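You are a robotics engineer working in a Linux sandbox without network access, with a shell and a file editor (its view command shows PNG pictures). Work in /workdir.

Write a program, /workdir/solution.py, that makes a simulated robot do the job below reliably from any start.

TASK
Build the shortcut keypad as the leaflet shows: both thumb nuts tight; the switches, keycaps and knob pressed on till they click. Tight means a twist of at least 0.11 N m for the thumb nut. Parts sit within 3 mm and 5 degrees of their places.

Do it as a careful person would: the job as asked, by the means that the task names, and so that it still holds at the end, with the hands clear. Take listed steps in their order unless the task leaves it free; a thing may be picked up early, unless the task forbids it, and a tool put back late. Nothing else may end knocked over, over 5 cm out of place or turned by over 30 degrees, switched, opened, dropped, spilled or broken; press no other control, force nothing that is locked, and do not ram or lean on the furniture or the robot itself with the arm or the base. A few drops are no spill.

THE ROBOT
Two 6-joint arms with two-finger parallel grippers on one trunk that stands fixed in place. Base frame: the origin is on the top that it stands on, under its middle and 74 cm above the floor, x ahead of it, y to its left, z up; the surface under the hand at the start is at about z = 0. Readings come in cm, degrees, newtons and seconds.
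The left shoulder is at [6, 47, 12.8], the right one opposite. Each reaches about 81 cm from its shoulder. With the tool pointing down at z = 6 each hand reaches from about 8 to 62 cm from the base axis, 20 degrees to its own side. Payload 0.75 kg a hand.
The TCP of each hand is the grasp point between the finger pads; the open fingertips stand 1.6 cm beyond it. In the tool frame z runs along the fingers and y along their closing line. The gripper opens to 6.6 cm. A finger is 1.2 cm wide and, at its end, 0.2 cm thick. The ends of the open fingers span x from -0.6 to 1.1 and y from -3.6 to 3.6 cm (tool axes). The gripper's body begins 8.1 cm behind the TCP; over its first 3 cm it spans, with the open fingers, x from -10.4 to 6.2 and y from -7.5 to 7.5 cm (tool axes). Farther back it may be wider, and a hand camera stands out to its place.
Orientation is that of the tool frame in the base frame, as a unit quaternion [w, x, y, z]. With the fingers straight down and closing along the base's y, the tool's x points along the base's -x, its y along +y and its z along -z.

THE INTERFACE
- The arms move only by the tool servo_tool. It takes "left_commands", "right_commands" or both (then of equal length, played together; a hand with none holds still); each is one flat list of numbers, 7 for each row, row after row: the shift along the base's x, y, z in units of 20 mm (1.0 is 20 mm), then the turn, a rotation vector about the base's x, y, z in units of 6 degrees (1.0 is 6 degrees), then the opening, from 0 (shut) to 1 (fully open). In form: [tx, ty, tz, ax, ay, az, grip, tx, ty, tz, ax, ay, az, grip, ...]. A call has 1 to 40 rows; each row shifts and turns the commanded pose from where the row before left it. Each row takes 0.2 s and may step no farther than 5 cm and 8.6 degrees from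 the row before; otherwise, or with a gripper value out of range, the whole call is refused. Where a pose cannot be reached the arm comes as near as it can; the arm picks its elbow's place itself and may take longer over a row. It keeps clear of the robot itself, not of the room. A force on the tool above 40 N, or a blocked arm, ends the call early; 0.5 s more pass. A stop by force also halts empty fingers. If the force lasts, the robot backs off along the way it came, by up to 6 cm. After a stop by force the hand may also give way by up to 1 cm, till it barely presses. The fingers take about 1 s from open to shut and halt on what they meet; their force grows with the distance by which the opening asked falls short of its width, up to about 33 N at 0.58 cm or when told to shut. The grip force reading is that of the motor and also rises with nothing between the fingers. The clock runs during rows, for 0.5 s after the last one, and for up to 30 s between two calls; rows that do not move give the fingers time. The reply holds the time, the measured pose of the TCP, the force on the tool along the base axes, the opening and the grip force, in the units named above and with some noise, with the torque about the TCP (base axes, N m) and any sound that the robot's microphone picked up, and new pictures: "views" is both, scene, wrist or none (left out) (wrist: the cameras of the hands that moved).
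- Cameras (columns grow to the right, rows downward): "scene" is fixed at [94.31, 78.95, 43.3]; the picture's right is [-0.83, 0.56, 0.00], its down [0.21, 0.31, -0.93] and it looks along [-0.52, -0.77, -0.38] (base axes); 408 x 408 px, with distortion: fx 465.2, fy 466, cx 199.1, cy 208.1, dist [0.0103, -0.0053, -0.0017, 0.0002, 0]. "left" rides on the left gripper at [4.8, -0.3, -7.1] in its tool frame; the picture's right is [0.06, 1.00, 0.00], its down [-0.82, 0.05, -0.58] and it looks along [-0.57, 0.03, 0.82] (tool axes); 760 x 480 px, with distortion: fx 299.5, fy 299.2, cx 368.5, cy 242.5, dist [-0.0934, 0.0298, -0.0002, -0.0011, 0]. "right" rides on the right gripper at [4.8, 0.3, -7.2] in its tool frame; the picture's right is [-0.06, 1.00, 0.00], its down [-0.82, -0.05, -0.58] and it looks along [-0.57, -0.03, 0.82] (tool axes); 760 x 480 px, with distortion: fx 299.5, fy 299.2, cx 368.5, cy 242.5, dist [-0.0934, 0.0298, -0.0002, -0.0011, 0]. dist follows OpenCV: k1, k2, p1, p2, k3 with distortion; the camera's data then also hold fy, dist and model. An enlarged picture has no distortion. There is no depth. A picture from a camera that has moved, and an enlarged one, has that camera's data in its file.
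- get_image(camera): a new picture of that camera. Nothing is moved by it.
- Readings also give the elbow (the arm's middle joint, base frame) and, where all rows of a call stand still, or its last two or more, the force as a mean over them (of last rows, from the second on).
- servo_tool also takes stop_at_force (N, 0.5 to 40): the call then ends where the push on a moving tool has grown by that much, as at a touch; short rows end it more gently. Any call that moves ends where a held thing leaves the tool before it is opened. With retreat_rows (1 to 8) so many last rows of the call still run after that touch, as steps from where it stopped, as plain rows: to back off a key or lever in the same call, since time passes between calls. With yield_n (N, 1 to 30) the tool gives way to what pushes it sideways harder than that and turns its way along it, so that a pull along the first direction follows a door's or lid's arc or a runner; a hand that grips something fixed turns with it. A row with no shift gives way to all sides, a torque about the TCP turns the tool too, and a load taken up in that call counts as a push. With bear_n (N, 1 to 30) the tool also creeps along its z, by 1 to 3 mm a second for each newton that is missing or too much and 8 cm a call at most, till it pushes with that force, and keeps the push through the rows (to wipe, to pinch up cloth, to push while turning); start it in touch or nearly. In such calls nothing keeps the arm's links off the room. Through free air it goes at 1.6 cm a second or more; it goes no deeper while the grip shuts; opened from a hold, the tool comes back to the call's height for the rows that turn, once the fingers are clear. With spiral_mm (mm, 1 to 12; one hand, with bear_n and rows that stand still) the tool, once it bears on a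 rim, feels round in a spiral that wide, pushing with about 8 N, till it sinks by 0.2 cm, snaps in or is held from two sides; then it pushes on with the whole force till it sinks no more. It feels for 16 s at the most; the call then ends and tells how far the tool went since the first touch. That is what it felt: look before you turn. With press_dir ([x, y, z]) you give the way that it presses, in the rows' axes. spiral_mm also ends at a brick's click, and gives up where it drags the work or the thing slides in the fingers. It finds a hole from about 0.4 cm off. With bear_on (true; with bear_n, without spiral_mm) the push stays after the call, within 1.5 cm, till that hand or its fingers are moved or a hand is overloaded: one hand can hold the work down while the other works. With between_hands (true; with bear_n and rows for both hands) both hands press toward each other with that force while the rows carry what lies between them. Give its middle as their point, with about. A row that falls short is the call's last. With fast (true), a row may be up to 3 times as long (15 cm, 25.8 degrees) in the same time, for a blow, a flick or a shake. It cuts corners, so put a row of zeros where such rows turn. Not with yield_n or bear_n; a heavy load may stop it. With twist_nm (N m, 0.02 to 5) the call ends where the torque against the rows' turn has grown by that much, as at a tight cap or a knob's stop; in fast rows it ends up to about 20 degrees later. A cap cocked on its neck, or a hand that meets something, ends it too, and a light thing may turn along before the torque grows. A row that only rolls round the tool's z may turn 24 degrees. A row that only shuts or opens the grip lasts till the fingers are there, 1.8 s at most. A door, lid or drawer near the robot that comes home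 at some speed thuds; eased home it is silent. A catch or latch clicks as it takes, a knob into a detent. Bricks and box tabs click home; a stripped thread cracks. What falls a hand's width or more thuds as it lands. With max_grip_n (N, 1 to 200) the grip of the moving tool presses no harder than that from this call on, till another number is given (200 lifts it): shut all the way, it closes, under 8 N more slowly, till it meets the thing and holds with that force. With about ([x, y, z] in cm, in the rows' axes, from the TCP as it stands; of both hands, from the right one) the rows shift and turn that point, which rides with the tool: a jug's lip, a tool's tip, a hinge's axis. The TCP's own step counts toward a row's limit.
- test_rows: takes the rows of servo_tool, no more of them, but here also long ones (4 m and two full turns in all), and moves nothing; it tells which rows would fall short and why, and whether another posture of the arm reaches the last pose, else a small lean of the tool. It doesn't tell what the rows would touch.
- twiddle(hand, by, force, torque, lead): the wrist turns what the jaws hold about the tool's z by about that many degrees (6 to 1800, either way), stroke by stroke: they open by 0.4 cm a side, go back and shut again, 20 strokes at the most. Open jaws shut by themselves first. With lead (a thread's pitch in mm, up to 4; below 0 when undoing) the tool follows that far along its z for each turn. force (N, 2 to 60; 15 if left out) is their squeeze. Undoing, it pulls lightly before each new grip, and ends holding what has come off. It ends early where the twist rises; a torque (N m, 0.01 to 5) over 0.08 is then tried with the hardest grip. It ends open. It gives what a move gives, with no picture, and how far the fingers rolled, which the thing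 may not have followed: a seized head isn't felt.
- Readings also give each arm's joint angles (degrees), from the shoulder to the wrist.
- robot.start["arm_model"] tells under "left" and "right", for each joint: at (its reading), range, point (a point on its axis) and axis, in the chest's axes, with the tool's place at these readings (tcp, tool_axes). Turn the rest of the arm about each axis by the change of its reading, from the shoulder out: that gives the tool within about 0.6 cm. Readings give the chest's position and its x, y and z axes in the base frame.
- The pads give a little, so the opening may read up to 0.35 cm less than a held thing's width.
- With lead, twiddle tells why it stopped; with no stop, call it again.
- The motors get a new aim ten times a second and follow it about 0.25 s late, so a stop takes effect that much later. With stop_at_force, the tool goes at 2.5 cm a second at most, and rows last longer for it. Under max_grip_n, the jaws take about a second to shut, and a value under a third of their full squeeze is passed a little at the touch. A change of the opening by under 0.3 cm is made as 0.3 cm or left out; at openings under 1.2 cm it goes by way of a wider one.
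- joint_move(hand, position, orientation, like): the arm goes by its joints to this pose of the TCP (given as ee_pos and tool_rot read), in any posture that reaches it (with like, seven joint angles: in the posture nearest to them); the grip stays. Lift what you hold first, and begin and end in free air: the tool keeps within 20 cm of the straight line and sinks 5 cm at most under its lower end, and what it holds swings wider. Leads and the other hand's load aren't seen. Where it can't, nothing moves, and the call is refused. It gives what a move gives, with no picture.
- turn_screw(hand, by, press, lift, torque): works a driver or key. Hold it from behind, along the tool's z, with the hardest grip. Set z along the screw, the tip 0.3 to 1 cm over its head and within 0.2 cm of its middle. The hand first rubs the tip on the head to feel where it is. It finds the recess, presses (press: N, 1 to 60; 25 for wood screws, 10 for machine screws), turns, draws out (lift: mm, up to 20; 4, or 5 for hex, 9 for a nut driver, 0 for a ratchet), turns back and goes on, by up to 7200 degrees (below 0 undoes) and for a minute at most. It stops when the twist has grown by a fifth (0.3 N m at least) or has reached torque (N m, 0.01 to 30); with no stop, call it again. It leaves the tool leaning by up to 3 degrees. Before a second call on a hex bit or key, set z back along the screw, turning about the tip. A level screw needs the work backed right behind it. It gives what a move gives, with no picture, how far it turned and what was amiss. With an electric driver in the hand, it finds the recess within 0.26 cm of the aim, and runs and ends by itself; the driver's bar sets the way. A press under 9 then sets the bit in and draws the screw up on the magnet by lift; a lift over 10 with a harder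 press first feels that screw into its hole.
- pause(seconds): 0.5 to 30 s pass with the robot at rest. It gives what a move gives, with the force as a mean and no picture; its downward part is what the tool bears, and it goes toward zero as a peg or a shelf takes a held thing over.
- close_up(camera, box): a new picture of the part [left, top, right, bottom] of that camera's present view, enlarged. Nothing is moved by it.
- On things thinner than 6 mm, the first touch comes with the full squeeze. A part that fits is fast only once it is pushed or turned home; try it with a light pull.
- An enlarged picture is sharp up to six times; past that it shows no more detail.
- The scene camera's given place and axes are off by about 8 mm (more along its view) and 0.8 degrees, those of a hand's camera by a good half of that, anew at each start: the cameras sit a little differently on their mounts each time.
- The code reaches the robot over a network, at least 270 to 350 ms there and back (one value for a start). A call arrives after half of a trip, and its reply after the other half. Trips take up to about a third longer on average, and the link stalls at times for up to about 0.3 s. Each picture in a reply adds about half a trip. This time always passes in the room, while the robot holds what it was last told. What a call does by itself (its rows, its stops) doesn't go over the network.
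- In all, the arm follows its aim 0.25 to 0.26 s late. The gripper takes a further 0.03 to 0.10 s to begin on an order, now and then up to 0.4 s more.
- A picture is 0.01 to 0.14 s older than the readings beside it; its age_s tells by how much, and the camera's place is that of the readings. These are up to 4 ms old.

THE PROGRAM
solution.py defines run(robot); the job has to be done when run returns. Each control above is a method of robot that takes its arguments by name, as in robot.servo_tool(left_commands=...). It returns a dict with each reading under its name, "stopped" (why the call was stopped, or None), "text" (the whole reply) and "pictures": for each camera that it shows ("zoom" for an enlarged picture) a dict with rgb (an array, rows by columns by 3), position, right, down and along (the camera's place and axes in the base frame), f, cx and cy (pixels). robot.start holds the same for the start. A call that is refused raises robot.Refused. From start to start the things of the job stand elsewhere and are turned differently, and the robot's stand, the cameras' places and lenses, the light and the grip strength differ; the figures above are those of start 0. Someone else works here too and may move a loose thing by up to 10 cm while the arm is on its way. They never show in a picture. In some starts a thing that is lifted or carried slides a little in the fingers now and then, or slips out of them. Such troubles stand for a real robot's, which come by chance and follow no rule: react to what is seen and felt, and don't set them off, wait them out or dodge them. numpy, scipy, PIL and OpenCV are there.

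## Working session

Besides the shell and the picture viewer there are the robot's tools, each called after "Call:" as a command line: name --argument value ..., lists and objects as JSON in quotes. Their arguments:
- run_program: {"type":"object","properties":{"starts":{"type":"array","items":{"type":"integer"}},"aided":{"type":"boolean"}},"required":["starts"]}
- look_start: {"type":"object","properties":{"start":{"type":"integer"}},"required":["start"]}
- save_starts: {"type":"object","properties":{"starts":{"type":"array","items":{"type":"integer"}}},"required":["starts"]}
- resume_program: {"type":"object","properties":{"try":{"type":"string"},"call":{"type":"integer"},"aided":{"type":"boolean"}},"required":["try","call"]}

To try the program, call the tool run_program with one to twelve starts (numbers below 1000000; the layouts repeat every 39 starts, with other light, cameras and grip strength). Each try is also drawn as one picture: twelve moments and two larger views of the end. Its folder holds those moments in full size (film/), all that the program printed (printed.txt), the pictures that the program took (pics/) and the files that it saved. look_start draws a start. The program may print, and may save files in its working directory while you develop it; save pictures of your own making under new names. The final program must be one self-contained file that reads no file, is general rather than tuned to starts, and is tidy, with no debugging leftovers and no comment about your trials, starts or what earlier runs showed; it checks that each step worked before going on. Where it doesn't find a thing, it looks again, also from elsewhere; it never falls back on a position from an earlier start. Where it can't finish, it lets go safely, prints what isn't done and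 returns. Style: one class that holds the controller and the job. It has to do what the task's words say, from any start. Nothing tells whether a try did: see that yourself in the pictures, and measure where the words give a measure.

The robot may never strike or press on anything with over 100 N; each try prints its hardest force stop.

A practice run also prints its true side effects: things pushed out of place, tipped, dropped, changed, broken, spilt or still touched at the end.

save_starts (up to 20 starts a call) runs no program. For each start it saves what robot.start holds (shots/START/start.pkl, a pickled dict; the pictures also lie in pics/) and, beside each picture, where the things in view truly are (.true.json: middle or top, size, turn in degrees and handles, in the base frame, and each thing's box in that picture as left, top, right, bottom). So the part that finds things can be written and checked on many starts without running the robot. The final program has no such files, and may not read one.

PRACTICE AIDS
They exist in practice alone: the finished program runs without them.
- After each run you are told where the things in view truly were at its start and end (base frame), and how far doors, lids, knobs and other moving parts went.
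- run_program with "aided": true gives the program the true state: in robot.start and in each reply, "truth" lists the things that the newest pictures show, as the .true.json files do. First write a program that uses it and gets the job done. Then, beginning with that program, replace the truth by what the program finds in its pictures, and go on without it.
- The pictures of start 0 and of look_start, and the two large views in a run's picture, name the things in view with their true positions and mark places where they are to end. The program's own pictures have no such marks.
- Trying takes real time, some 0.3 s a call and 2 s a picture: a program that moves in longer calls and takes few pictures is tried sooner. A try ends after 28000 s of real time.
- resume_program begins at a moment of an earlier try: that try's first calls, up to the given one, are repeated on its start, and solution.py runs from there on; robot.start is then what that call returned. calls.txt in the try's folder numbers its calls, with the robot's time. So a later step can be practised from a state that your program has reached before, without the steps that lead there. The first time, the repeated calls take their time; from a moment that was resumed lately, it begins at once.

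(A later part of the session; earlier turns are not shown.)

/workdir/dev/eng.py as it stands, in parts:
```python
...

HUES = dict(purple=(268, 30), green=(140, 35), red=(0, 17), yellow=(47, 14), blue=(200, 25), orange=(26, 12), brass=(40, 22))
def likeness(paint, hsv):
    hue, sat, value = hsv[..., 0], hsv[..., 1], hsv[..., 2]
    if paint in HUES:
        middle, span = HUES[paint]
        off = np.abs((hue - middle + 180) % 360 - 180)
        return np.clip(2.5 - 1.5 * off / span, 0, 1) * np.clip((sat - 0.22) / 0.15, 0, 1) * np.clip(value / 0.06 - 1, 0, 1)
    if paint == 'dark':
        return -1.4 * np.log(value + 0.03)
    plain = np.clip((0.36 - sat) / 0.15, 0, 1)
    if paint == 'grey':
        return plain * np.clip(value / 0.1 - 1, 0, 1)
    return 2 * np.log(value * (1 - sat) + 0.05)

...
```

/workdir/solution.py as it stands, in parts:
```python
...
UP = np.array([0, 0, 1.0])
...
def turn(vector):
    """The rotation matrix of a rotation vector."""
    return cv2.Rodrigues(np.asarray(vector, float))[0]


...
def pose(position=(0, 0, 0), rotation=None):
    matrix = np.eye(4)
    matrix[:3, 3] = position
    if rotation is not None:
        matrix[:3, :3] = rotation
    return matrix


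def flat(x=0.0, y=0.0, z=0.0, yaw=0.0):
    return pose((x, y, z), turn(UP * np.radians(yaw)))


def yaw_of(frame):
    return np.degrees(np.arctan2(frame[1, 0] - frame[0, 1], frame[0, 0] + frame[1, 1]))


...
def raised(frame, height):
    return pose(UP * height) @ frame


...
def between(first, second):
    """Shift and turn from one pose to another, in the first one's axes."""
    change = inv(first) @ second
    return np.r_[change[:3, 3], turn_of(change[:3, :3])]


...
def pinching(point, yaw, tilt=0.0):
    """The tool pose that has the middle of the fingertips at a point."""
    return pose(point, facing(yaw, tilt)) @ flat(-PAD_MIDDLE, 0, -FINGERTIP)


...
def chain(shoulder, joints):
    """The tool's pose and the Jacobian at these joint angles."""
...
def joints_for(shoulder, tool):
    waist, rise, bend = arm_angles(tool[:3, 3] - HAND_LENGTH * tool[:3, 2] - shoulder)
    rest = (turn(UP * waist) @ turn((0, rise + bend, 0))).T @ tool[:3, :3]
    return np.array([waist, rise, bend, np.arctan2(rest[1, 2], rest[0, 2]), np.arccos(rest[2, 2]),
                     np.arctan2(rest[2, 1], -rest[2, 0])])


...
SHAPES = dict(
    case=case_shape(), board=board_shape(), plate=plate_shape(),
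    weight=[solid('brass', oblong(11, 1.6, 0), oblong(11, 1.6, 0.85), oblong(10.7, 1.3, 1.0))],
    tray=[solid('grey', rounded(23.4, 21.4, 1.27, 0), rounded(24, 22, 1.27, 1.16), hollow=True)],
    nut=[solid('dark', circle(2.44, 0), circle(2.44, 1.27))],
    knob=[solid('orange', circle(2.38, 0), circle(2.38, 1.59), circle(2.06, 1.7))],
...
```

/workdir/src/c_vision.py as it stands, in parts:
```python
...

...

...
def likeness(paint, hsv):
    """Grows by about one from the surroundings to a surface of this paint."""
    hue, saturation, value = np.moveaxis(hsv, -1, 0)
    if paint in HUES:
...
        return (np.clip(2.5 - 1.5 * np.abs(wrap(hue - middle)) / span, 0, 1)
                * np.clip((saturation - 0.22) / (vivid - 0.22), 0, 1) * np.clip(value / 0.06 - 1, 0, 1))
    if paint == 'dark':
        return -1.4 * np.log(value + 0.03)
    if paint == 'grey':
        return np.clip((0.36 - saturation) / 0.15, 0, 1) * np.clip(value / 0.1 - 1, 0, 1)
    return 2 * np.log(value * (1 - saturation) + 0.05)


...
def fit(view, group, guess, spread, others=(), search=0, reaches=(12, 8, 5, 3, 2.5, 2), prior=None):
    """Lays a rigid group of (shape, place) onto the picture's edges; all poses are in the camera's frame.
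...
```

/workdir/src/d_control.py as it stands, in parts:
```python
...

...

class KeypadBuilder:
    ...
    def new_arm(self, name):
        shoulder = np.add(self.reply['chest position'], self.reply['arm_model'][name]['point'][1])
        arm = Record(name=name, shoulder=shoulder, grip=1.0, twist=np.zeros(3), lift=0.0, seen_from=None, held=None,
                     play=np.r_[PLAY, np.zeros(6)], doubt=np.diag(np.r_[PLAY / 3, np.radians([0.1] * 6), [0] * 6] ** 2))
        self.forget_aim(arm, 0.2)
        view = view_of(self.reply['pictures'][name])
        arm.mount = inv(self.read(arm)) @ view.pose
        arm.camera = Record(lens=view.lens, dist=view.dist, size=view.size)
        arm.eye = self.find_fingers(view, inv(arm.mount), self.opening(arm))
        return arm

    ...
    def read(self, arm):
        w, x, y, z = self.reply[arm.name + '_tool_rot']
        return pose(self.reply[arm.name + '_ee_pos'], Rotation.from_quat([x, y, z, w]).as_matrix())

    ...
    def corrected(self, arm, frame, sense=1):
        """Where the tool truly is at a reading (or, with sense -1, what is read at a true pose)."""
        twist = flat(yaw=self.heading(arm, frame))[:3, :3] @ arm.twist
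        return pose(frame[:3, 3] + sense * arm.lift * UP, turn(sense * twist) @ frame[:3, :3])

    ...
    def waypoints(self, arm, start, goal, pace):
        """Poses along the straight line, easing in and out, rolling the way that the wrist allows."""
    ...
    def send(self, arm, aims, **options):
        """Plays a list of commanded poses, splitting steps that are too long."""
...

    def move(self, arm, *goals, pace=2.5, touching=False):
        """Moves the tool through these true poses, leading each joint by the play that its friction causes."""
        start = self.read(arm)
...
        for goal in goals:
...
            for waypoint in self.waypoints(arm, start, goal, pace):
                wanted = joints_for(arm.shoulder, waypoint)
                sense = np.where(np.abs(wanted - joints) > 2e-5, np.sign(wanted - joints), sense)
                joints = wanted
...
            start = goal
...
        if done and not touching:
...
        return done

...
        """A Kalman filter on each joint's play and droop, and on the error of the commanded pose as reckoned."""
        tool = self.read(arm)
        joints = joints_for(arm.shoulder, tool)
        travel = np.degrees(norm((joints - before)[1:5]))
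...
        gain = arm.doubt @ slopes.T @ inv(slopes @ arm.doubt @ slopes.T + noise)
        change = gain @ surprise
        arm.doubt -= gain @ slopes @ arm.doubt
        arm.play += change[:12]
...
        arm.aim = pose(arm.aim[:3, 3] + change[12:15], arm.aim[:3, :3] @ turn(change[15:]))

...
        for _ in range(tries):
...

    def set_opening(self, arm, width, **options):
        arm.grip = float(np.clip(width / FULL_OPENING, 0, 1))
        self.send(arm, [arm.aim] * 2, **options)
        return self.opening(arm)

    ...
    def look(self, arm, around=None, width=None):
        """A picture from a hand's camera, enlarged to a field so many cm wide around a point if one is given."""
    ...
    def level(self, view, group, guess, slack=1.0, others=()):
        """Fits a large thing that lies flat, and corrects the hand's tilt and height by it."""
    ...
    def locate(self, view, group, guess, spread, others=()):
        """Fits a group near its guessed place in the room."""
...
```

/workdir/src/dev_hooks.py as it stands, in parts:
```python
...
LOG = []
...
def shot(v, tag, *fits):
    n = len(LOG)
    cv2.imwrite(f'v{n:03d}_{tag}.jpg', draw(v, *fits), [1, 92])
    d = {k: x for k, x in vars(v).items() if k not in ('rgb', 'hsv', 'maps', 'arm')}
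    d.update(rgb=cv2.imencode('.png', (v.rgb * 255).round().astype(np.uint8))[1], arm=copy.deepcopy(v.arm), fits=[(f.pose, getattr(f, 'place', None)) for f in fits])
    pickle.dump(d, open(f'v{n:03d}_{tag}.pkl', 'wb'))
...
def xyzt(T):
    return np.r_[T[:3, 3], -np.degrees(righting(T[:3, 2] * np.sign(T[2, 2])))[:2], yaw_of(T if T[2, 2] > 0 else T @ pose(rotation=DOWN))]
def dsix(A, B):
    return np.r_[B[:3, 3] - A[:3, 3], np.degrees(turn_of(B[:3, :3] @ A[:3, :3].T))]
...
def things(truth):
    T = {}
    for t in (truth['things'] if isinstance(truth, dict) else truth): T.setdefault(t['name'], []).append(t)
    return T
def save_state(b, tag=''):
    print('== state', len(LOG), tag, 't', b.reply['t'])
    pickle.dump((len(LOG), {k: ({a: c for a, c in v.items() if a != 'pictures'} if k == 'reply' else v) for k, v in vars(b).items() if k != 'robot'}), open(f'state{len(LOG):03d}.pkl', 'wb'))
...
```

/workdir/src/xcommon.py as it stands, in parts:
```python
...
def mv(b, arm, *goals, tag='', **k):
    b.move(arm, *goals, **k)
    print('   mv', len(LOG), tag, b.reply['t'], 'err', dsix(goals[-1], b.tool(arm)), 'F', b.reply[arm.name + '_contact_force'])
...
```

```bash
cd /workdir; sed 's/  */ /g' runs/010_start2/printed.txt | head -118
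```

```text
 ! 2 servo_tool 6.0 stopped in row 1 (left hand): the force on the tool changed by as much as was asked; the commanded pose now lies on the row's line, as far along as the tool got {'stopped in row 1 (left hand)': "the force on the tool changed by as much as was asked; the commanded pose now lies on the row's line, as far along as the tool got"}
stopped in row 1 (left hand): the force on the tool changed by as much as was asked; the commanded pose now lies on the row's line, as far along as the tool got
0 [ -0.8 -10.2 110.7 1.3 80.4 -1.1] [35.75 46.95 17.93] [-4.71 -0.66 -3.25] [ 0.07 -0.24 0.05]
0 [ -0.8 -10.2 110.6 1.3 80.4 -1.1] [35.81 46.97 17.94] [-3.68 -0.6 -2.42] [ 0.07 -0.18 0.02]
0 [ -0.9 -10.1 110.6 1.3 80.4 -1.1] [35.83 46.97 17.96] [-2.96 -0.54 -1.9 ] [ 0.05 -0.18 0.04]
0 [ -0.9 -10.1 110.5 1.4 80.4 -1.1] [35.84 46.98 17.98] [-2.33 -0.45 -1.35] [ 0.06 -0.12 0.03]
z1 [ -0.9 -10.1 110.5 1.4 80.4 -1.1] [35.85 46.99 17.99] [-1.78 -0.75 -0.76] [ 0.05 -0.1 0.01]
z1 [ -0.9 -10.1 110.5 1.4 80.5 -1.1] [35.86 47. 17.99] [-1.4 -0.53 -0.5 ] [ 0.03 -0.13 0.01]
z1 [ -0.9 -10.1 110.5 1.4 80.5 -1.1] [35.86 47.01 17.99] [-1.17 -0.24 -0.34] [ 0.06 -0.12 0.02]
z1 [ -0.9 -10.1 110.4 1.4 80.5 -1.1] [35.83 47. 18.04] [-1.68 0.11 -2.19] [ 0.04 -0.25 0. ]
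z1 [ -0.9 -10.1 110.4 1.4 80.6 -1.1] [35.84 47.01 18.06] [-2.56 -0.65 -2.13] [ 0.01 -0.25 -0.02]
z1 [ -0.9 -10.1 110.3 1.4 80.6 -1.1] [35.84 47.01 18.08] [-1.59 -0.03 -1.85] [ 0.03 -0.24 -0.03]
z1 [ -0.9 -10.1 110.3 1.4 80.9 -1.1] [35.77 47.04 18.1 ] [-0.48 -0.19 -1.84] [ 0.03 -0.24 -0.03]
z1 [ -1. -10.1 110.3 1.4 80.9 -1.1] [35.77 47.05 18.12] [-0.2 -0.01 -1.58] [ 0.02 -0.21 -0.01]
z1 [ -1. -10.1 110.3 1.4 80.9 -1.1] [35.77 47.05 18.14] [ 0.2 -0.05 -1.36] [ 0.02 -0.19 0.01]
z1 [ -1. -10.1 110.2 1.4 80.9 -1.1] [35.77 47.05 18.15] [ 0.05 -0.08 -0.89] [ 0.07 -0.14 0. ]
z-1 [ -0.9 -10.1 110.2 1.4 81. -1.1] [35.78 47.01 18.15] [-2.12 0.3 -1.54] [ 0.05 -0.09 0.05]
z-1 [ -0.9 -10.1 110.2 1.4 80.9 -1.1] [35.78 47. 18.15] [0.61 0.35 0.91] [0. 0.06 0.02]
z-1 [ -0.9 -10.1 110.2 1.4 80.9 -1.1] [35.77 47. 18.14] [0.95 0.22 0.9 ] [ 0. 0.07 -0.01]
z-1 [ -0.9 -10.1 110.2 1.4 80.9 -1.1] [35.78 46.99 18.14] [-1.18 0.62 0.28] [-0.01 0.1 -0.01]
z-1 [ -0.9 -10.1 110.2 1.4 80.9 -1.1] [35.79 46.98 18.14] [-0.95 0.4 0.23] [ 0.04 0.11 -0.03]
z-1 [ -0.9 -10.1 110.2 1.4 80.9 -1.1] [35.8 46.98 18.13] [-0.27 -0.4 0.38] [0.05 0.06 0.02]
z-1 [ -0.9 -10.1 110.3 1.4 80.8 -1.1] [35.8 46.99 18.11] [ 1.35 -0.51 2.08] [0.03 0.19 0.02]
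z-1 [ -0.9 -10.1 110.3 1.4 80.8 -1.1] [35.81 47.01 18.1 ] [ 1.03 -0.34 1.8 ] [ 0.01 0.21 -0.02]
z-1 [ -0.9 -10.1 110.3 1.4 80.8 -1.1] [35.81 47.02 18.08] [ 0.68 -0.27 1.28] [0. 0.17 0.03]
z-1 [ -1. -10.1 110.4 1.4 80.7 -1.1] [35.82 47.03 18.06] [ 1.08 -0.39 2.24] [-0.02 0.22 0.01]
z-1 [ -1. -10.1 110.4 1.4 80.7 -1.2] [35.81 47. 18.05] [-0.34 0.49 1.62] [0.03 0.23 0.01]
z-1 [ -0.9 -10.1 110.4 1.4 80.6 -1.2] [35.81 46.99 18.04] [-0.49 0.57 1.48] [-0.01 0.19 0. ]
z-1 [ -0.9 -10. 110.5 1.4 80.6 -1.2] [35.8 46.99 18.01] [1.62 0.13 2.36] [0.03 0.23 0.02]
z-1 [ -0.9 -10. 110.5 1.4 80.6 -1.2] [35.79 46.97 17.97] [1.28 0.14 1.7 ] [-0.01 0.19 -0.05]
z-1 [ -0.9 -10. 110.5 1.4 80.5 -1.2] [35.81 46.97 17.96] [-1.17 -0.01 1.17] [ 0.01 0.25 -0.04]
z-1 [ -0.9 -10. 110.5 1.4 80.5 -1.2] [35.8 46.97 17.94] [1.35 0.4 2.07] [0.02 0.25 0. ]
z-1 [ -0.9 -10. 110.6 1.4 80.4 -1.2] [35.8 47. 17.91] [1.3 0.29 1.64] [0. 0.18 0.01]
z-1 [ -0.9 -10. 110.6 1.4 80.4 -1.2] [35.79 46.99 17.9 ] [ 0.88 -0.08 1.59] [ 0.01 0.13 -0.02]
z-1 [ -0.9 -10. 110.7 1.4 80.4 -1.2] [35.79 46.99 17.88] [0.63 0.08 1.07] [-0.01 0.16 -0.03]
z-1 [ -0.9 -10. 110.7 1.4 80.3 -1.1] [35.79 46.99 17.86] [ 1.15 -0.39 2.02] [0.03 0.23 0.01]
z1 [ -0.9 -10. 110.7 1.4 80.3 -1.2] [35.78 46.98 17.85] [ 0.51 -0.29 1.72] [-0.01 0.22 0.03]
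z1 [ -0.9 -10. 110.8 1.4 80.3 -1.2] [35.78 46.98 17.84] [0.9 0.31 0.53] [ 0. 0.07 -0.01]
z1 [ -0.9 -10. 110.8 1.4 80.3 -1.2] [35.77 46.97 17.83] [0.56 0.24 0.54] [-0.01 0.04 -0.02]
z1 [ -0.9 -10. 110.8 1.4 80.3 -1.2] [35.77 46.97 17.83] [-0.12 0.34 -0.96] [-0.03 -0.11 -0.02]
z1 [ -0.9 -10. 110.7 1.4 80.3 -1.1] [35.78 46.97 17.85] [-1.08 -0.42 -1.12] [ 0.02 -0.13 0.08]
z1 [ -0.9 -10. 110.7 1.4 80.3 -1.2] [35.79 46.98 17.86] [-1. -0.48 -0.92] [-0.01 -0.09 0.04]
z1 [ -0.9 -10. 110.7 1.4 80.3 -1.2] [35.79 46.99 17.87] [-0.38 -0.23 -1.08] [-0.02 -0.12 0.01]
z1 [ -0.9 -10. 110.7 1.4 80.4 -1.2] [35.8 46.99 17.89] [-1.26 -0.49 -1.35] [ 0. -0.14 -0.01]
z1 [ -1. -10. 110.6 1.4 80.4 -1.2] [35.8 46.99 17.9 ] [-0.74 0.07 -1.19] [-0.01 -0.11 -0.02]
z1 [ -0.9 -10. 110.6 1.4 80.4 -1.2] [35.81 47.02 17.91] [-0.48 0.4 -1.12] [ 0.01 -0.13 0.01]
x1 [ -0.9 -10. 110.6 1.4 80.4 -1.2] [35.81 47.01 17.92] [-0.47 0.42 -0.91] [ 0.01 -0.08 -0.01]
x1 [ -0.9 -10. 110.6 1.4 80.4 -1.2] [35.81 47.01 17.93] [-0.77 0.25 -1.31] [ 0.01 -0.14 0.03]
x1 [ -0.9 -10. 110.5 1.4 80.5 -1.2] [35.82 47.01 17.95] [-1.51 -0.25 -1.43] [-0.02 -0.15 -0.01]
x1 [ -0.9 -10. 110.5 1.4 80.5 -1.2] [35.82 47.02 17.96] [-0.96 -0.64 -1.28] [ 0.03 -0.17 0.03]
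x1 [ -1. -10. 110.5 1.4 80.5 -1.2] [35.81 46.99 17.96] [-1.08 -0.37 -0.89] [ 0. -0.09 0.03]
x1 [ -1. -10. 110.5 1.4 80.5 -1.2] [35.81 46.99 17.97] [-0.79 -0.41 -0.75] [ 0.02 -0.1 0.01]
x1 [ -1. -10. 110.4 1.4 80.5 -1.2] [35.81 47. 17.98] [-0.64 -0.3 -0.39] [-0.01 -0.07 0. ]
x1 [ -1. -10. 110.4 1.4 80.5 -1.2] [35.81 47. 17.98] [-0.4 -0.31 -0.34] [ 0.02 -0.07 0.04]
x-1 [ -1. -10. 110.4 1.4 80.5 -1.2] [35.81 47.01 17.98] [-0.25 -0.12 -0.46] [ 0. 0. -0.02]
x-1 [ -1. -10. 110.4 1.4 80.6 -1.2] [35.83 47. 18.01] [-3.06 0.26 -2.35] [ 0.02 -0.15 0. ]
x-1 [ -1. -10. 110.4 1.4 80.6 -1.2] [35.83 47. 18.01] [0.19 0.33 0.26] [-0.01 0.01 -0.04]
x-1 [ -1. -10. 110.4 1.4 80.6 -1.2] [35.83 46.99 18. ] [-0.01 0.37 0.17] [-0.01 -0.05 -0.02]
x-1 [ -1. -10. 110.4 1.4 80.6 -1.2] [35.83 46.99 18. ] [-0.05 0.03 0.22] [0. 0.02 0.03]
x-1 [ -0.9 -10. 110.4 1.4 80.6 -1.2] [35.83 46.98 17.99] [0.06 0.12 0.33] [-0.01 0.02 -0.01]
x-1 [ -0.9 -10. 110.4 1.4 80.6 -1.2] [35.82 46.98 17.99] [-0.21 0.35 -0.04] [ 0. -0.02 0.01]
x-1 [ -1. -10. 110.4 1.4 80.6 -1.2] [35.81 46.99 17.98] [ 1.8 -0.48 1.02] [0. 0.04 0.03]
x-1 [ -1. -10. 110.5 1.4 80.5 -1.2] [35.8 47.01 17.96] [ 1.5 -0.71 1.08] [-0.03 0.01 0.03]
x-1 [ -1. -10. 110.5 1.4 80.5 -1.2] [35.79 47.02 17.95] [ 1.12 -0.64 0.54] [0.02 0.04 0.04]
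x-1 [ -1. -10. 110.5 1.4 80.5 -1.2] [35.78 47.02 17.94] [ 0.91 -0.58 0.52] [-0.02 0.02 0.03]
x-1 [ -1. -10. 110.5 1.4 80.5 -1.2] [35.78 47.02 17.94] [ 0.06 0.32 -0.43] [ 0.01 -0.09 -0.01]
x-1 [ -1. -10. 110.5 1.4 80.6 -1.2] [35.78 47.02 17.95] [ 0.08 0.2 -0.48] [-0.01 -0.06 -0.01]
x-1 [ -1. -10. 110.5 1.4 80.6 -1.2] [35.78 47.01 17.95] [ 0.09 0.17 -0.47] [ 0.01 -0.05 0.03]
x-1 [ -1. -10. 110.5 1.4 80.6 -1.2] [35.78 47.01 17.96] [ 0.17 0.29 -0.23] [-0.03 -0.02 0.01]
x-1 [ -1. -10. 110.5 1.4 80.6 -1.2] [35.76 47.01 17.95] [2.3 0. 0.38] [-0.02 -0.1 -0.01]
x1 [ -1. -10. 110.5 1.4 80.6 -1.2] [35.75 47.04 17.94] [1.91 0.29 0.38] [-0.01 -0.03 0.01]
x1 [ -1. -10. 110.5 1.4 80.6 -1.2] [35.75 47.04 17.95] [ 0.44 0.18 -0.21] [ 0.02 -0.03 0.01]
x1 [ -1. -10. 110.5 1.4 80.6 -1.2] [35.75 47.03 17.95] [ 0.49 0.32 -0.08] [ 0.01 -0.01 0.02]
x1 [ -1. -10.1 110.5 1.4 80.6 -1.2] [35.75 47.03 17.95] [ 0.67 0.19 -0.16] [ 0.01 -0.03 0.01]
x1 [ -1. -10.1 110.5 1.4 80.6 -1.2] [35.75 47.02 17.96] [ 0.3 0.1 -0.42] [-0.01 -0.01 0.01]
x1 [ -1. -10.1 110.5 1.4 80.6 -1.2] [35.75 47.02 17.96] [ 0.65 0.21 -0.35] [ 0.02 -0.02 -0.03]
x1 [ -1. -10.1 110.5 1.4 80.6 -1.2] [35.75 47.02 17.96] [ 0.37 0.05 -0.16] [ 0. -0.03 0. ]
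x1 [ -1. -10.1 110.5 1.4 80.6 -1.2] [35.75 47.02 17.97] [ 0.18 0.41 -0.02] [ 0.01 -0.02 0. ]
yaw1 [ -1. -10.1 110.5 1.4 80.6 -1.2] [35.74 47.01 17.97] [ 0.14 -0.02 -0.18] [ 0.03 -0.03 -0.03]
yaw1 [ -0.9 -10.1 110.5 1.4 80.6 -1.2] [35.74 47.01 17.97] [0.51 0.02 0.04] [-0.02 -0.02 0.01]
yaw1 [ -0.9 -10.1 110.5 1.2 80.7 -0.7] [35.74 47.08 17.99] [-2.98 0.47 -2.17] [-0.01 -0.24 -0.02]
yaw1 [ -0.9 -10.1 110.4 1.2 80.7 -0.7] [35.76 47.05 18.01] [-2.38 0.38 -1.82] [-0.03 -0.2 0.01]
yaw1 [ -0.9 -10.1 110.4 1.2 80.7 -0.7] [35.77 47.05 18.02] [-1.14 0.44 -0.83] [-0.06 -0.1 0. ]
yaw1 [ -0.9 -10. 110.4 1.2 80.8 -0.6] [35.78 47.03 18.03] [-2.46 0.53 -1.29] [-0.06 -0.08 -0.03]
yaw1 [ -0.8 -10. 110.4 1.2 80.8 -0.6] [35.79 47.02 18.03] [-1.29 0.35 -0.62] [-0.03 -0.07 -0.04]
yaw1 [ -0.8 -10. 110.3 1.2 80.8 -0.6] [35.78 47.01 18.03] [-0.68 0.39 -0.34] [-0.02 -0.07 -0.01]
yaw1 [ -0.9 -10. 110.4 1.5 80.8 -0.6] [35.8 46.94 18.03] [ 1.51 -0.43 1.4 ] [0.03 0.2 0. ]
yaw1 [ -0.9 -10. 110.4 1.2 80.8 -0.1] [35.77 47.01 18.04] [-1.72 0.43 -0.87] [-0.06 -0.11 -0.04]
yaw1 [ -0.9 -10. 110.3 1.2 80.8 -0.1] [35.78 47.01 18.05] [-1.75 0.29 -0.75] [-0.04 -0.09 -0.01]
yaw1 [ -0.9 -10. 110.3 1.2 80.8 -0.1] [35.78 47.01 18.05] [-1.74 -0.35 -0.97] [ 0.01 -0.09 0.02]
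yaw1 [ -0.9 -10. 110.3 1.2 80.8 -0.1] [35.79 47.02 18.06] [-1.38 -0.02 -0.67] [-0.06 -0.07 -0.02]
yaw1 [ -0.9 -10. 110.3 1.2 80.8 -0.1] [35.79 47.01 18.06] [-0.66 0.61 -0.31] [ 0. -0.09 -0.03]
yaw1 [ -0.8 -10. 110.3 1.2 80.7 0.5] [35.82 47.01 18.03] [2.83 0.79 2.49] [-0.07 0.26 -0.03]
yaw1 [ -0.8 -10. 110.4 1.2 80.6 0.5] [35.81 47.01 18.01] [1.9 0.29 1.82] [-0.07 0.24 -0.05]
yaw1 [ -0.8 -10. 110.4 1.2 80.6 0.5] [35.81 47. 18. ] [1.69 0.35 1.49] [-0.02 0.13 0.01]
yaw1 [ -0.8 -10. 110.4 1.2 80.6 0.5] [35.8 46.99 17.99] [1.26 0.38 1.11] [ 0. 0.17 -0.04]
yaw1 [ -0.8 -10. 110.4 1.3 80.7 0.7] [35.79 46.98 18. ] [-2.75 -0.63 -1.93] [ 0.05 -0.26 -0.01]
yaw1 [ -0.8 -10. 110.4 1.3 80.7 0.7] [35.8 46.99 18.02] [-2.84 -0.48 -1.73] [ 0.06 -0.19 0.02]
yaw-1 [ -0.9 -10. 110.3 1.3 80.7 0.7] [35.81 47. 18.03] [-2.59 -0.51 -1.12] [ 0.04 -0.18 0.02]
yaw-1 [ -0.9 -10. 110.3 1.3 80.7 0.7] [35.81 47. 18.03] [-1.85 -0.63 -0.88] [ 0.05 -0.16 -0.04]
yaw-1 [ -0.9 -9.9 110.3 1.3 80.8 0.7] [35.82 47.01 18.04] [-1.54 -0.3 -0.84] [ 0.07 -0.22 0. ]
yaw-1 [ -0.9 -9.9 110.3 1.3 80.8 0.7] [35.82 47.01 18.04] [-1.66 0.06 -0.99] [-0.02 0.08 -0.02]
yaw-1 [ -0.9 -9.9 110.3 1.3 80.8 0.7] [35.81 47. 18.03] [2.23 0.58 1.03] [-0.03 0.17 -0.02]
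yaw-1 [ -0.8 -10. 110.3 1.2 80.7 0.6] [35.8 47. 18.02] [2.03 0.65 1.15] [-0.06 0.16 0.05]
yaw-1 [ -0.8 -10. 110.4 1.2 80.7 0.6] [35.8 46.99 18.01] [1.71 0.41 0.98] [-0.08 0.14 0.01]
yaw-1 [ -0.8 -10. 110.4 1.2 80.7 0.6] [35.79 46.99 18.01] [1.5 0.55 0.59] [-0.05 0.11 0.02]
yaw-1 [ -0.8 -10. 110.4 1.2 80.7 0.6] [35.79 46.98 18.01] [1.34 0.29 0.44] [0. 0.13 0.07]
yaw-1 [ -0.8 -10. 110.4 1.2 80.6 0.6] [35.8 46.97 17.99] [3.01 0.52 2.4 ] [-0.02 0.22 0. ]
yaw-1 [ -0.7 -10. 110.5 1.2 80.6 0.6] [35.8 46.98 17.96] [2.33 0.21 1.9 ] [-0.05 0.21 0.01]
yaw-1 [ -0.8 -10. 110.5 1.2 80.6 -0.1] [35.78 47.03 17.96] [-0.9 0.13 -1.44] [-0.02 -0.21 -0.02]
yaw-1 [ -0.8 -10. 110.4 1.2 80.7 -0.1] [35.78 47.02 17.98] [-1.36 0.6 -1.82] [-0.02 -0.22 0. ]
yaw-1 [ -0.8 -10. 110.4 1.2 80.7 0. ] [35.79 47.01 17.99] [-0.95 0.33 -1.21] [-0.02 -0.15 0. ]
yaw-1 [ -0.9 -10. 110.4 1.4 80.7 -0.7] [35.79 46.95 17.99] [ 0.98 -0.84 1.2 ] [0.01 0.15 0. ]
yaw-1 [ -0.9 -10. 110.4 1.4 80.7 -0.7] [35.79 46.96 17.98] [ 0.65 -0.56 0.97] [0.03 0.14 0. ]
yaw-1 [ -0.9 -10. 110.5 1.4 80.6 -0.7] [35.79 46.97 17.97] [ 0.53 -0.68 0.66] [0.05 0.11 0.02]
yaw-1 [ -0.9 -10. 110.5 1.5 80.6 -0.7] [35.79 46.98 17.97] [ 0.14 -0.6 0.73] [0.02 0.12 0. ]
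yaw-1 [ -0.8 -10. 110.4 1.2 80.7 -0.7] [35.77 46.98 17.98] [-2.42 0.51 -2.39] [-0.04 -0.21 0.04]
yaw-1 [ -0.8 -10. 110.4 1.2 80.8 -0.7] [35.78 46.97 18. ] [-1.8 0.56 -1.63] [-0.01 -0.19 -0.03]
```

```bash
cd /workdir
python3 - <<'E'
p='src/d_control.py'; s=open(p).read()
a=s.index("    def move(self, arm"); b=s.index("    def set_opening(")
s=s[:a]+'''    def move(self, arm, *goals, pace=2.5, touching=False):
        """Moves the tool through these true poses, leading each joint by the play that its friction causes."""
        start = self.read(arm)
        first = joints = joints_for(arm.shoulder, start)
        sense, aims = np.zeros(6), []
        for goal in goals:
            goal = self.corrected(arm, goal, -1)
            for waypoint in self.waypoints(arm, start, goal, pace):
                wanted = joints_for(arm.shoulder, waypoint)
                sense = np.where(np.abs(wanted - joints) > 2e-5, np.sign(wanted - joints), sense)
                joints = wanted
                aims.append(chain(arm.shoulder, joints + sense * arm.play[:6] - arm.play[6:])[0])
            start = goal
        eased = aims[-1] if touching else chain(arm.shoulder, joints - arm.play[6:])[0]
        done = self.send(arm, aims + aims[-1:] * 2 + [eased])
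        if done and not touching:
            self.learn_play(arm, first, sense, aims[-1])
        return done

    def learn_play(self, arm, before, sense, aim):
        """A Kalman filter on each joint's play and droop, and on the error of the commanded pose as reckoned."""
        tool = self.read(arm)
        joints = joints_for(arm.shoulder, tool)
        travel = np.degrees(norm((joints - before)[1:5]))
        drift = np.radians([0.003, 0.015, 0.008, 0.003, 0.003, 0.003, 0.008, 0.025, 0.02, 0.02, 0.02, 0.015])
        arm.doubt[:12, :12] += np.diag(drift ** 2) * (1 + travel)
        per_pose = inv(chain(arm.shoulder, joints)[1])
        moved = (sense != 0) & ((np.abs(joints - before) > np.radians(0.08)) | (PLAY < np.radians(0.25)))
        slopes = np.c_[-np.diag(sense), np.eye(6), per_pose[:, :3], per_pose[:, 3:] @ tool[:3, :3]][moved]
        surprise = (joints - joints_for(arm.shoulder, aim))[moved] - slopes[:, :12] @ arm.play
        noise = (per_pose * SCATTER ** 2 @ per_pose.T + np.eye(6) * np.radians(0.07) ** 2)[np.ix_(moved, moved)]
        gain = arm.doubt @ slopes.T @ inv(slopes @ arm.doubt @ slopes.T + noise)
        change = gain @ surprise
        arm.doubt -= gain @ slopes @ arm.doubt
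        arm.play += change[:12]
        arm.play[:6] = np.clip(arm.play[:6], PLAY / 3, PLAY * 2)
        arm.aim = pose(arm.aim[:3, 3] + change[12:15], arm.aim[:3, :3] @ turn(change[15:]))

    def settle(self, arm, goal, tolerance=0.05, tries=8, pace=1.5):
        """Moves till the readings put the tool at the goal; a slight lean is left alone, for mending it costs accuracy."""
        for _ in range(tries):
            tool = self.tool(arm)
            miss, lean = goal[:3, 3] - tool[:3, 3], np.cross(goal[:3, 2], tool[:3, 2])
            if norm(miss[:2]) < tolerance and abs(miss[2]) < 3 * tolerance and norm(between(goal, tool)[3:]) < 0.012:
                return True
            kept = lean * min(1, np.radians(0.4) / (norm(lean) + 1e-9)) * (norm(miss) < 1.5)
            self.move(arm, pose(goal[:3, 3], turn(kept) @ goal[:3, :3]), pace=pace)
        return False

'''+s[b:]
s=s.replace("PLAY = np.radians([0.3, 0.9, 0.7, 0.5, 0.5, 0.4])","PLAY = np.radians([0.17, 0.95, 0.35, 0.17, 0.2, 0.17])\nSCATTER = np.r_[[0.04] * 3, np.radians([0.2] * 3)]")
s=s.replace("np.r_[PLAY / 2, np.radians","np.r_[PLAY / 3, np.radians")
open(p,'w').write(s)
p='src/c_vision.py'; s=open(p).read()
s=s.replace("HUES = dict(purple=(268, 30), green=(140, 35), red=(0, 17), yellow=(47, 14), blue=(200, 25), orange=(26, 12), brass=(40, 22))",
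"""HUES = dict(purple=(268, 30, 0.37), green=(140, 35, 0.37), red=(0, 17, 0.5), yellow=(47, 14, 0.7), blue=(200, 25, 0.4),
            orange=(26, 12, 0.75), brass=(40, 22, 0.75))""")
s=s.replace("middle, span = HUES[paint]","middle, span, vivid = HUES[paint]").replace("np.clip((saturation - 0.22) / 0.15, 0, 1) * np.clip(value / 0.06","np.clip((saturation - 0.22) / (vivid - 0.22), 0, 1) * np.clip(value / 0.06")
open(p,'w').write(s)
E
cat > src/x_common.py <<'E'
ONE = lambda n: [(SHAPES[n], np.eye(4))]
def tru(b, *names):
    T = things(b.robot.truth)
    for n in names:
        for t in T.get(n, []): print('      truth', n, t['centre'], t['yaw'], t['tilt'])
def mv(b, arm, *goals, tag='', **k):
    b.move(arm, *goals, **k)
    print('   mv', len(LOG), tag, b.reply['t'], 'err', dsix(goals[-1], b.tool(arm)), 'F', b.reply[arm.name + '_contact_force'])
def st(b, arm, goal, tol=.05, tries=8):
    n = len(LOG); errs = []; m = b.move
    def spy(*a, **k):
        r = m(*a, **k); errs.append(dsix(goal, b.tool(arm))[:3] * 10); return r
    b.move = spy; ok = b.settle(arm, goal, tol, tries); del b.move
    print('   st', len(LOG), ok, b.reply['t'], ' '.join('(%.1f %.1f %.1f)' % tuple(e) for e in errs), dsix(goal, b.tool(arm))[3:])
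def rep(tag, f): print(' fit', len(LOG), tag, xyzt(f.place), f'share {f.share:.2f} n {f.count}')
def held(b, v, name, spread=(.1, .03, .1, 1, 2, .5), others=()):
    arm = v.arm
    g = fit(v, ONE(name), arm.eye @ arm.held, np.array(spread), v.blockers, reaches=(8, 5, 3, 2.5, 2)); g.place = v.pose @ g.pose
    if g.share > .5: arm.held = inv(arm.eye) @ g.pose
    return g
E
mv src/x_common.py src/xcommon.py
cat > src/x3.py <<'E'
def experiment(robot):
    b = KeypadBuilder(robot); arm = b.right
    case = flat(43.8, -1.9, 0, 89); tray = flat(45.88, -27.9, 0, 90)
    parts = dict(weight=flat(52.7, -28, .45, 90), board=flat(46.7, -27.9, 1.32, 90), plate=flat(39.5, -27.9, 1.2, 90))
    s = b.tool(arm); TILT = 15
    mv(b, arm, pose(s[:3, 3] + (8, -5, 0), s[:3, :3]), pinching((44, -22, 14), -90, TILT))
    v = b.look(arm); f = b.level(v, ONE('tray'), tray); rep('tray', f); shot(v, 'tray', f)
    inside = []
    for name, grip_z, width, seat, true_name in (('weight', .45, 1.6, .32, 'brass weight'), ('board', -.4, 4.26, 1.53, 'keypad board'), ('plate', -.25, 5.4, 1.7, 'switch plate')):
        place = parts[name]; others = [(SHAPES[n], p) for n, p in parts.items() if n != name]
        arm.grip = min(1, (width + 1.3) / 6.6)
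        for h in (6, 2.5):
            mv(b, arm, pinching(place[:3, 3] + UP * (grip_z + h), yaw_of(place) + 180, TILT))
            v = b.look(arm); f = b.level(v, ONE(name), place, .6, others) if name != 'weight' else b.locate(v, ONE(name), place, np.array([.6, .6, .2, .5, .5, 3]), others)
            rep(name, f); shot(v, name, f); place = flat(*f.place[:2, 3], place[2, 3], yaw_of(f.place))
        goal = pinching(place[:3, 3] + UP * grip_z, yaw_of(place) + 180, TILT)
        st(b, arm, raised(goal, 1.4), .15); st(b, arm, goal, .12)
        v = b.look(arm); f = b.locate(v, ONE(name), place, np.array([.3, .3, .2, 1, 1, 2]), others); rep(name, f); shot(v, name + '_at', f)
        print('open', b.set_opening(arm, 0), b.reply['right_finger_force'])
        arm.held = inv(b.tool(arm)) @ f.place
        mv(b, arm, raised(goal, 5)); del parts[name]
        v = b.look(arm); f = held(b, v, name, (.3, .3, .3, 3, 3, 2)); rep('held', f); shot(v, name + '_held', f); tru(b, true_name)
        hover = 1.3 if name == 'weight' else 3.5
        mv(b, arm, case @ flat(-3, -4.5, 6) @ inv(arm.held))
        seen = []
        for side, h in ((-4.5, 4.7), (4.5, 4.7)):
            mv(b, arm, case @ flat(0, side, h) @ inv(arm.held))
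            v = b.look(arm); g = held(b, v, name)
            f = b.level(v, ONE('case') + inside, case, .7, [(SHAPES[name], g.place)])
            rep('held', g); rep('case', f); shot(v, name + '_case', f, g)
            case = flat(*f.place[:2, 3], 0, yaw_of(f.place)); seen.append(np.r_[case[:2, 3], 0, yaw_of(case)])
        case = flat(*np.mean(seen, 0)); tru(b, true_name, 'keypad case')
        save_state(b, name + ' sighted')
        mv(b, arm, raised(case, 4.7) @ inv(arm.held))
        st(b, arm, raised(case, hover + .6) @ inv(arm.held), .15)
        if name == 'weight':
            v = b.look(arm); g = held(b, v, name); f = b.locate(v, ONE('case'), case, np.array([.2, .2, .1, .5, .5, 1]), [(SHAPES[name], g.place)])
            rep('held', g); rep('case', f); case = flat(*f.place[:2, 3], 0, yaw_of(f.place))
        st(b, arm, raised(case, hover) @ inv(arm.held), .07)
        v = b.look(arm); g = held(b, v, name); rep('held', g); shot(v, name + '_over', g); tru(b, true_name, 'keypad case')
        for h in np.linspace(hover, seat, 4)[1:]:
            mv(b, arm, raised(case, h) @ inv(arm.held), pace=1, touching=True)
        v = b.look(arm); g = held(b, v, name); rep('held', g); shot(v, name + '_down', g); tru(b, true_name, 'keypad case')
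        print('open', b.set_opening(arm, min(6.6, width + 1)))
        mv(b, arm, raised(b.tool(arm), 6))
        inside = [(SHAPES[name], flat(z=seat))]
        v = b.look(arm); g = b.locate(v, ONE(name), raised(case, seat), np.array([.2, .2, .2, 2, 2, 2]), [(SHAPES['case'], case)]); f = b.locate(v, ONE('case'), case, np.array([.2, .2, .1, .5, .5, 1]), [(SHAPES[name], g.place)])
        rep('put', g); rep('case', f); shot(v, name + '_put', f, g); tru(b, true_name, 'keypad case')
        save_state(b, name + ' put'); print(np.degrees(arm.play))
E
cat > dev/mk.sh <<'E'
#!/bin/bash
# usage: mk.sh exp.py  -> solution.py with dev hooks
cd /workdir/src; cat [a-z]_*.py dev_hooks.py xcommon.py "$@" > ../solution.py; python3 -m py_compile ../solution.py && wc -l ../solution.py
E
dev/mk.sh x3.py
```

```text
724 ../solution.py
```

Call:
run_program --starts '[1]' --aided true

```text
start 1: the program ran to its end; ended at 166 s after 88 calls; force stops 0; side effects: none; picture: runs/011_start1/film.png
truly, at the start (base frame, cm): keypad case middle [43.8, -1.9, 1.6], turned 89.0 degrees; brass weight middle [52.7, -28.0, 0.9], turned 90.0 degrees; keypad board middle [46.7, -27.9, 2.0], turned 90.0 degrees; switch plate middle [39.5, -27.9, 1.5], turned 90.0 degrees; thumb nut middle [53.6, 17.3, 1.1], turned 93.0 degrees; thumb nut middle [53.2, 23.8, 1.1], turned 93.0 degrees; key switch middle [47.7, 16.4, 1.2], turned 93.0 degrees; key switch middle [47.4, 21.4, 1.2], turned 93.0 degrees; key switch middle [47.1, 26.4, 1.2], turned 93.0 degrees; key switch middle [46.8, 31.4, 1.2], turned 93.0 degrees; red keycap middle [41.3, 26.1, 1.0], turned 93.0 degrees; yellow keycap middle [41.9, 16.1, 1.0], turned 93.0 degrees; green keycap middle [41.0, 31.0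, 1.0], turned 93.0 degrees; blue keycap middle [41.6, 21.1, 1.0], turned 93.0 degrees; volume knob middle [52.8, 30.8, 1.3], turned 93.0 degrees; leaflet middle [16.0, 0.8, 13.3], turned 90.0 degrees
truly, at the end (base frame, cm): keypad case middle [42.4, -1.9, 1.6], turned 97.0 degrees; brass weight middle [42.3, -1.6, 1.3], turned 97.0 degrees; keypad board middle [42.3, -1.9, 2.6], turned 97.0 degrees; switch plate middle [48.5, -0.9, 0.3], turned 100.0 degrees; thumb nut middle [53.6, 17.3, 1.1], turned 93.0 degrees; thumb nut middle [53.2, 23.8, 1.1], turned 93.0 degrees; key switch middle [47.7, 16.4, 1.2], turned 93.0 degrees; key switch middle [47.4, 21.4, 1.2], turned 93.0 degrees; key switch middle [47.1, 26.4, 1.2], turned 93.0 degrees; key switch middle [46.8, 31.4, 1.2], turned 93.0 degrees; red keycap middle [41.3, 26.1, 1.0], turned 93.0 degrees; yellow keycap middle [41.9, 16.1, 1.0], turned 93.0 degrees; green keycap middle [41.0, 31.0, 1.0], turned 93.0 degrees; blue keycap middle [41.6, 21.1, 1.0], turned 93.0 degrees; volume knob middle [52.8, 30.8, 1.3], turned 93.0 degrees; leaflet middle [16.0, 0.8, 13.3], turned 90.0 degrees
, 0.5, -0.1]
 fit 61 plate [ 39.4  -27.98   1.2    0.     0.    91.42] share 1.00 n 263
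   mv 62  118.8 err [-0.08 -0.12 -0.06 -0.07  0.26 -0.  ] F [-0.1, -0.5, -3.8]
 fit 63 plate [ 39.4  -27.95   1.2    0.     0.    91.69] share 0.99 n 296
   st 64 True 121.6 (0.8 0.9 3.4) [-0.08 -0.16 -0.05]
   st 66 True 126.0 (1.1 1.4 1.3) (0.8 -0.6 1.5) [ 0.09 -0.3  -0.24]
 fit 67 plate [ 39.36 -27.95   1.19   0.09   0.11  91.82] share 1.00 n 310
open 5.32 26.6
   mv 69  131.2 err [ 0.1   0.04  0.02 -0.08 -0.17 -0.05] F [3.2, 1.1, -2.0]
 fit 70 held [ 39.34 -27.84   6.08  -0.01   0.36  91.88] share 0.96 n 283
      truth switch plate [39.5, -27.7, 6.4] 90.0 0
   mv 71  135.7 err [ 0.02 -0.06 -0.8  -0.32  0.2   0.03] F [7.6, 5.6, 2.1]
   mv 72  138.2 err [-0.23 -0.07 -0.73 -0.32  0.43  0.14] F [0.9, 0.4, -1.7]
 fit 73 held [47.9  -2.13  4.05 -0.4   0.62 89.96] share 0.98 n 290
 fit 73 case [43.86 -2.09  0.01  0.23 -0.45 89.25] share 0.44 n 114
   mv 74  142.0 err [-0.02 -0.04 -0.62 -0.24  0.17  0.22] F [4.3, 4.9, -1.9]
 fit 75 held [39.24 -2.    4.1  -0.26 -0.11 89.5 ] share 0.98 n 292
 fit 75 case [43.72 -1.85 -0.02 -0.22  0.01 89.5 ] share 0.13 n 33
      truth switch plate [39.2, -1.8, 4.7] 88.0 0
      truth keypad case [42.3, -1.9, 1.6] 97.0 0
== state 75 plate sighted t 142.0
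   mv 76  145.2 err [-0.15  0.16  0.46  0.26 -0.29  0.09] F [-6.3, -6.7, -2.6]
   st 77 True 147.3 (-0.2 0.1 1.7) [ 0.51 -0.35 -0.16]
   st 80 True 153.6 (-0.5 -0.8 0.1) (-0.4 -0.6 -0.9) (-0.3 0.2 0.4) [0.27 0.03 0.06]
 fit 81 held [43.65 -1.91  3.52  0.11  0.21 89.4 ] share 0.97 n 288
      truth switch plate [43.7, -1.7, 4.1] 88.0 1
      truth keypad case [42.3, -1.9, 1.6] 97.0 0
   mv 82  156.3 err [ 0.04 -0.07  0.29  0.41 -0.14 -0.16] F [2.9, 1.0, 10.0]
   mv 83  158.4 err [ 0.18  0.14  0.91  0.73 -0.46 -0.21] F [-9.2, -9.9, 6.5]
   mv 84  160.7 err [ 0.32  0.36  1.46  1.54 -0.96 -0.21] F [3.8, 3.0, 16.9]
 fit 85 held [44.04 -1.5   3.22  1.59 -0.42 89.31] share 0.98 n 290
      truth switch plate [44.0, -1.3, 3.8] 88.0 2
      truth keypad case [42.4, -1.9, 1.6] 97.0 0
open 6.42
   mv 87  165.5 err [ 0.01  0.18 -0.04  0.08  0.08  0.01] F [1.9, 3.7, -1.2]
 fit 88 put [43.99 -2.03  1.7   0.06  0.13 90.14] share 0.12 n 32
 fit 88 case [43.75 -1.95 -0.    0.   -0.02 89.25] share 0.33 n 12
      truth switch plate [48.5, -0.9, 0.3] 100.0 0
      truth keypad case [42.4, -1.9, 1.6] 97.0 0
== state 88 plate put t 165.5
[ 0.17  1.28  0.44  0.1   0.23  0.14  0.01  1.28  0.57 -0.2   0.01 -0.1 ]
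```

```bash
cd /workdir; sed 's/  */ /g' runs/011_start1/printed.txt | head -80
```

```text
 mv 1 6.1 err [-0.07 -0.03 -0.2 -1.43 0.47 -0.43] F [1.7, 1.2, -0.8]
 fit 2 tray [ 45.52 -28.05 0. -0. -0. 90.72] share 0.97 n 162
 mv 3 9.9 err [-0.19 -0.21 -0.18 0.09 0.03 0.28] F [3.0, 1.2, -0.1]
 fit 4 weight [ 52.44 -27.83 0.17 -0.02 -0.02 91.1 ] share 0.92 n 89
 mv 5 13.1 err [-0.11 -0.16 0.13 -0.07 0.08 0. ] F [-7.5, -2.6, -2.0]
 fit 6 weight [ 52.45 -27.95 0.66 0.11 0.02 91.31] share 1.00 n 123
 st 8 True 17.9 (-2.2 -1.6 -1.6) (-1.3 0.2 0.7) [0.02 0.28 0.08]
 st 10 True 22.1 (-1.6 -0.4 -1.4) (-1.2 0.1 -0.7) [0.17 0.25 0.31]
 fit 11 weight [ 52.51 -27.98 0.7 0.48 0.18 91.42] share 0.99 n 155
open 1.54 26.8
 mv 13 27.1 err [ 0.08 0.07 -0.43 -0.23 0.4 -0.15] F [7.1, 1.6, -1.0]
 fit 14 held [ 52.45 -27.92 5.38 0.13 0.85 90.97] share 0.99 n 135
 truth brass weight [52.6, -27.9, 5.6] 89.0 0
 mv 15 31.8 err [-0.04 -0.16 -0.72 -0.75 0.24 0.1 ] F [10.7, 8.6, -0.3]
 mv 16 34.3 err [ 0.02 0.06 0.39 -0.08 -0.42 0.07] F [-11.7, -11.8, -4.0]
 fit 17 held [48.2 -1.86 5.13 -0.1 -0.41 89.05] share 0.87 n 118
 fit 17 case [43.68 -2.16 0. -0. -0. 89.3 ] share 0.93 n 275
 mv 18 38.0 err [-0.08 0.02 -0.41 -0.31 0.02 -0.26] F [1.6, 3.3, -2.4]
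 fit 19 held [39.03 -2.01 4.3 -0.55 0.3 89.18] share 0.94 n 128
 fit 19 case [43.77 -2. -0. -0. 0. 89.77] share 0.92 n 210
 truth brass weight [39.0, -1.8, 4.9] 88.0 1
 truth keypad case [43.8, -1.9, 1.6] 89.0 0
== state 19 weight sighted t 38.0
 mv 20 41.4 err [-0.23 -0.02 0.35 -0.01 -0.02 0.31] F [-1.8, -2.1, -1.4]
 st 22 True 46.1 (-1.1 -0.1 -4.7) (-0.6 -0.0 -3.2) [-0.57 0.1 0.01]
 fit 23 held [43.58 -2.1 1.6 0.03 0.23 89.58] share 0.99 n 133
 fit 23 case [43.78 -2.11 0.11 0.13 0.26 89.84] share 0.99 n 277
 st 24 True 49.0 (0.4 -0.0 1.1) [-0.01 -0.03 -0.23]
 fit 25 held [43.73 -2.07 1.42 -0.22 0.12 89.54] share 0.99 n 134
 truth brass weight [43.7, -1.8, 1.9] 88.0 1
 truth keypad case [43.8, -1.9, 1.6] 89.0 0
 mv 26 51.7 err [ 0.1 0.02 0.05 0.32 -0.06 -0.29] F [-0.4, -1.6, 4.9]
 mv 27 53.8 err [ 0.1 0.1 0.17 0.33 -0.58 -0.04] F [2.1, 0.7, 7.7]
 mv 28 55.9 err [ 0.13 0.13 0.51 0.41 -0.5 -0.03] F [-7.9, -7.8, 3.6]
 fit 29 held [43.82 -1.88 0.89 2.51 -0.33 89.42] share 0.92 n 123
 truth brass weight [43.8, -1.6, 1.3] 88.0 3
 truth keypad case [43.8, -1.9, 1.6] 89.0 0
open 2.64
 mv 31 60.8 err [ 0.05 0.11 0.51 0.41 -0.39 -0.14] F [-5.8, -5.9, -2.8]
 fit 32 put [43.81 -1.88 0.34 0.55 0.12 88.98] share 0.70 n 65
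 fit 32 case [43.75 -2.05 0.1 0.18 0.11 89.47] share 1.00 n 267
 truth brass weight [43.8, -1.6, 1.3] 88.0 3
 truth keypad case [43.8, -1.9, 1.6] 89.0 0
== state 32 weight put t 60.8
[ 0.18 1.31 0.31 0.16 0.16 0.13 0.07 0.79 0.43 -0.37 0.29 0.09]
 mv 33 65.6 err [ 0.26 -0.05 0.45 0.47 -0.53 -0.06] F [1.1, 0.6, -0.7]
 fit 34 board [ 46.53 -27.98 1.32 0. -0. 91.28] share 0.96 n 207
 mv 35 68.8 err [-0.02 0. -0.04 0.14 -0.06 -0.37] F [6.5, 1.0, -1.2]
 fit 36 board [ 46.54 -27.96 1.32 0. 0. 91.5 ] share 0.93 n 210
 st 38 True 73.7 (-1.5 0.5 0.4) (-0.6 0.5 0.8) [ 0.35 -0.28 -0.22]
 st 39 True 75.9 (-0.6 -0.4 0.0) [ 0.34 -0.15 -0.03]
 fit 40 board [ 46.53 -27.96 1.34 0.27 -0.05 91.65] share 0.87 n 188
open 4.25 26.9
 mv 42 81.0 err [ 0.03 -0. 0.27 -0.06 -0.24 -0.05] F [-1.9, -0.7, -1.3]
 fit 43 held [ 46.47 -27.92 6.68 0.33 0.75 91.57] share 0.86 n 179
 truth keypad board [46.7, -27.9, 7.3] 90.0 0
 mv 44 85.5 err [ 0.02 -0.09 -0.44 -0.43 -0.07 0.08] F [-0.3, -1.7, -1.4]
 mv 45 88.0 err [-0.05 -0.03 -0.08 0.12 -0.07 0.07] F [9.4, 7.2, 1.2]
 fit 46 held [48.13 -2.07 4.61 -0.25 -0. 89.89] share 0.89 n 183
 fit 46 case [43.71 -2.13 0. -0. -0. 89.64] share 0.57 n 126
 mv 47 91.7 err [ 0.01 -0.16 -0.68 -0.7 0.28 0.19] F [-0.9, -2.0, -2.5]
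 fit 48 held [39.12 -2.19 4.01 -0.86 0.87 89.78] share 0.89 n 184
 fit 48 case [43.78 -2.01 -0.14 -0.07 0.26 89.88] share 0.51 n 120
 truth keypad board [39.1, -2.0, 4.9] 88.0 1
 truth keypad case [43.8, -1.9, 1.6] 89.0 0
== state 48 board sighted t 91.7
 mv 49 94.9 err [-0.02 0.01 0.18 0.45 0.03 0.1 ] F [1.7, 2.6, -0.9]
 st 50 True 97.0 (0.3 0.5 0.3) [0.29 0.03 0.1 ]
 st 51 True 99.1 (-0.3 -0.4 -0.2) [ 0.21 0.29 -0.03]
 fit 52 held [43.63 -2.03 3.52 0.06 0.29 89.79] share 0.90 n 186
 truth keypad board [43.6, -1.9, 4.4] 89.0 1
 truth keypad case [43.8, -1.9, 1.6] 89.0 0
 mv 53 101.8 err [ 0.02 0.04 0.25 0.22 -0.15 -0.03] F [5.2, 2.5, 12.6]
 mv 54 103.9 err [ 0.09 -0.14 0.05 0.21 -0.15 -0.11] F [2.3, 2.8, 3.9]
 mv 55 106.0 err [ 0.12 -0.03 0.42 0.21 -0.49 -0. ] F [1.3, -1.9, 6.2]
 fit 56 held [43.75 -1.99 2.01 0.62 -0.68 89.83] share 0.86 n 178
 truth keypad board [43.7, -1.9, 2.8] 89.0 2
 truth keypad case [43.8, -1.9, 1.6] 88.0 0
open 5.26
 mv 58 110.8 err [ 0.02 0.06 0.06 0. -0.13 -0.19] F [8.0, 8.4, 2.3]
```

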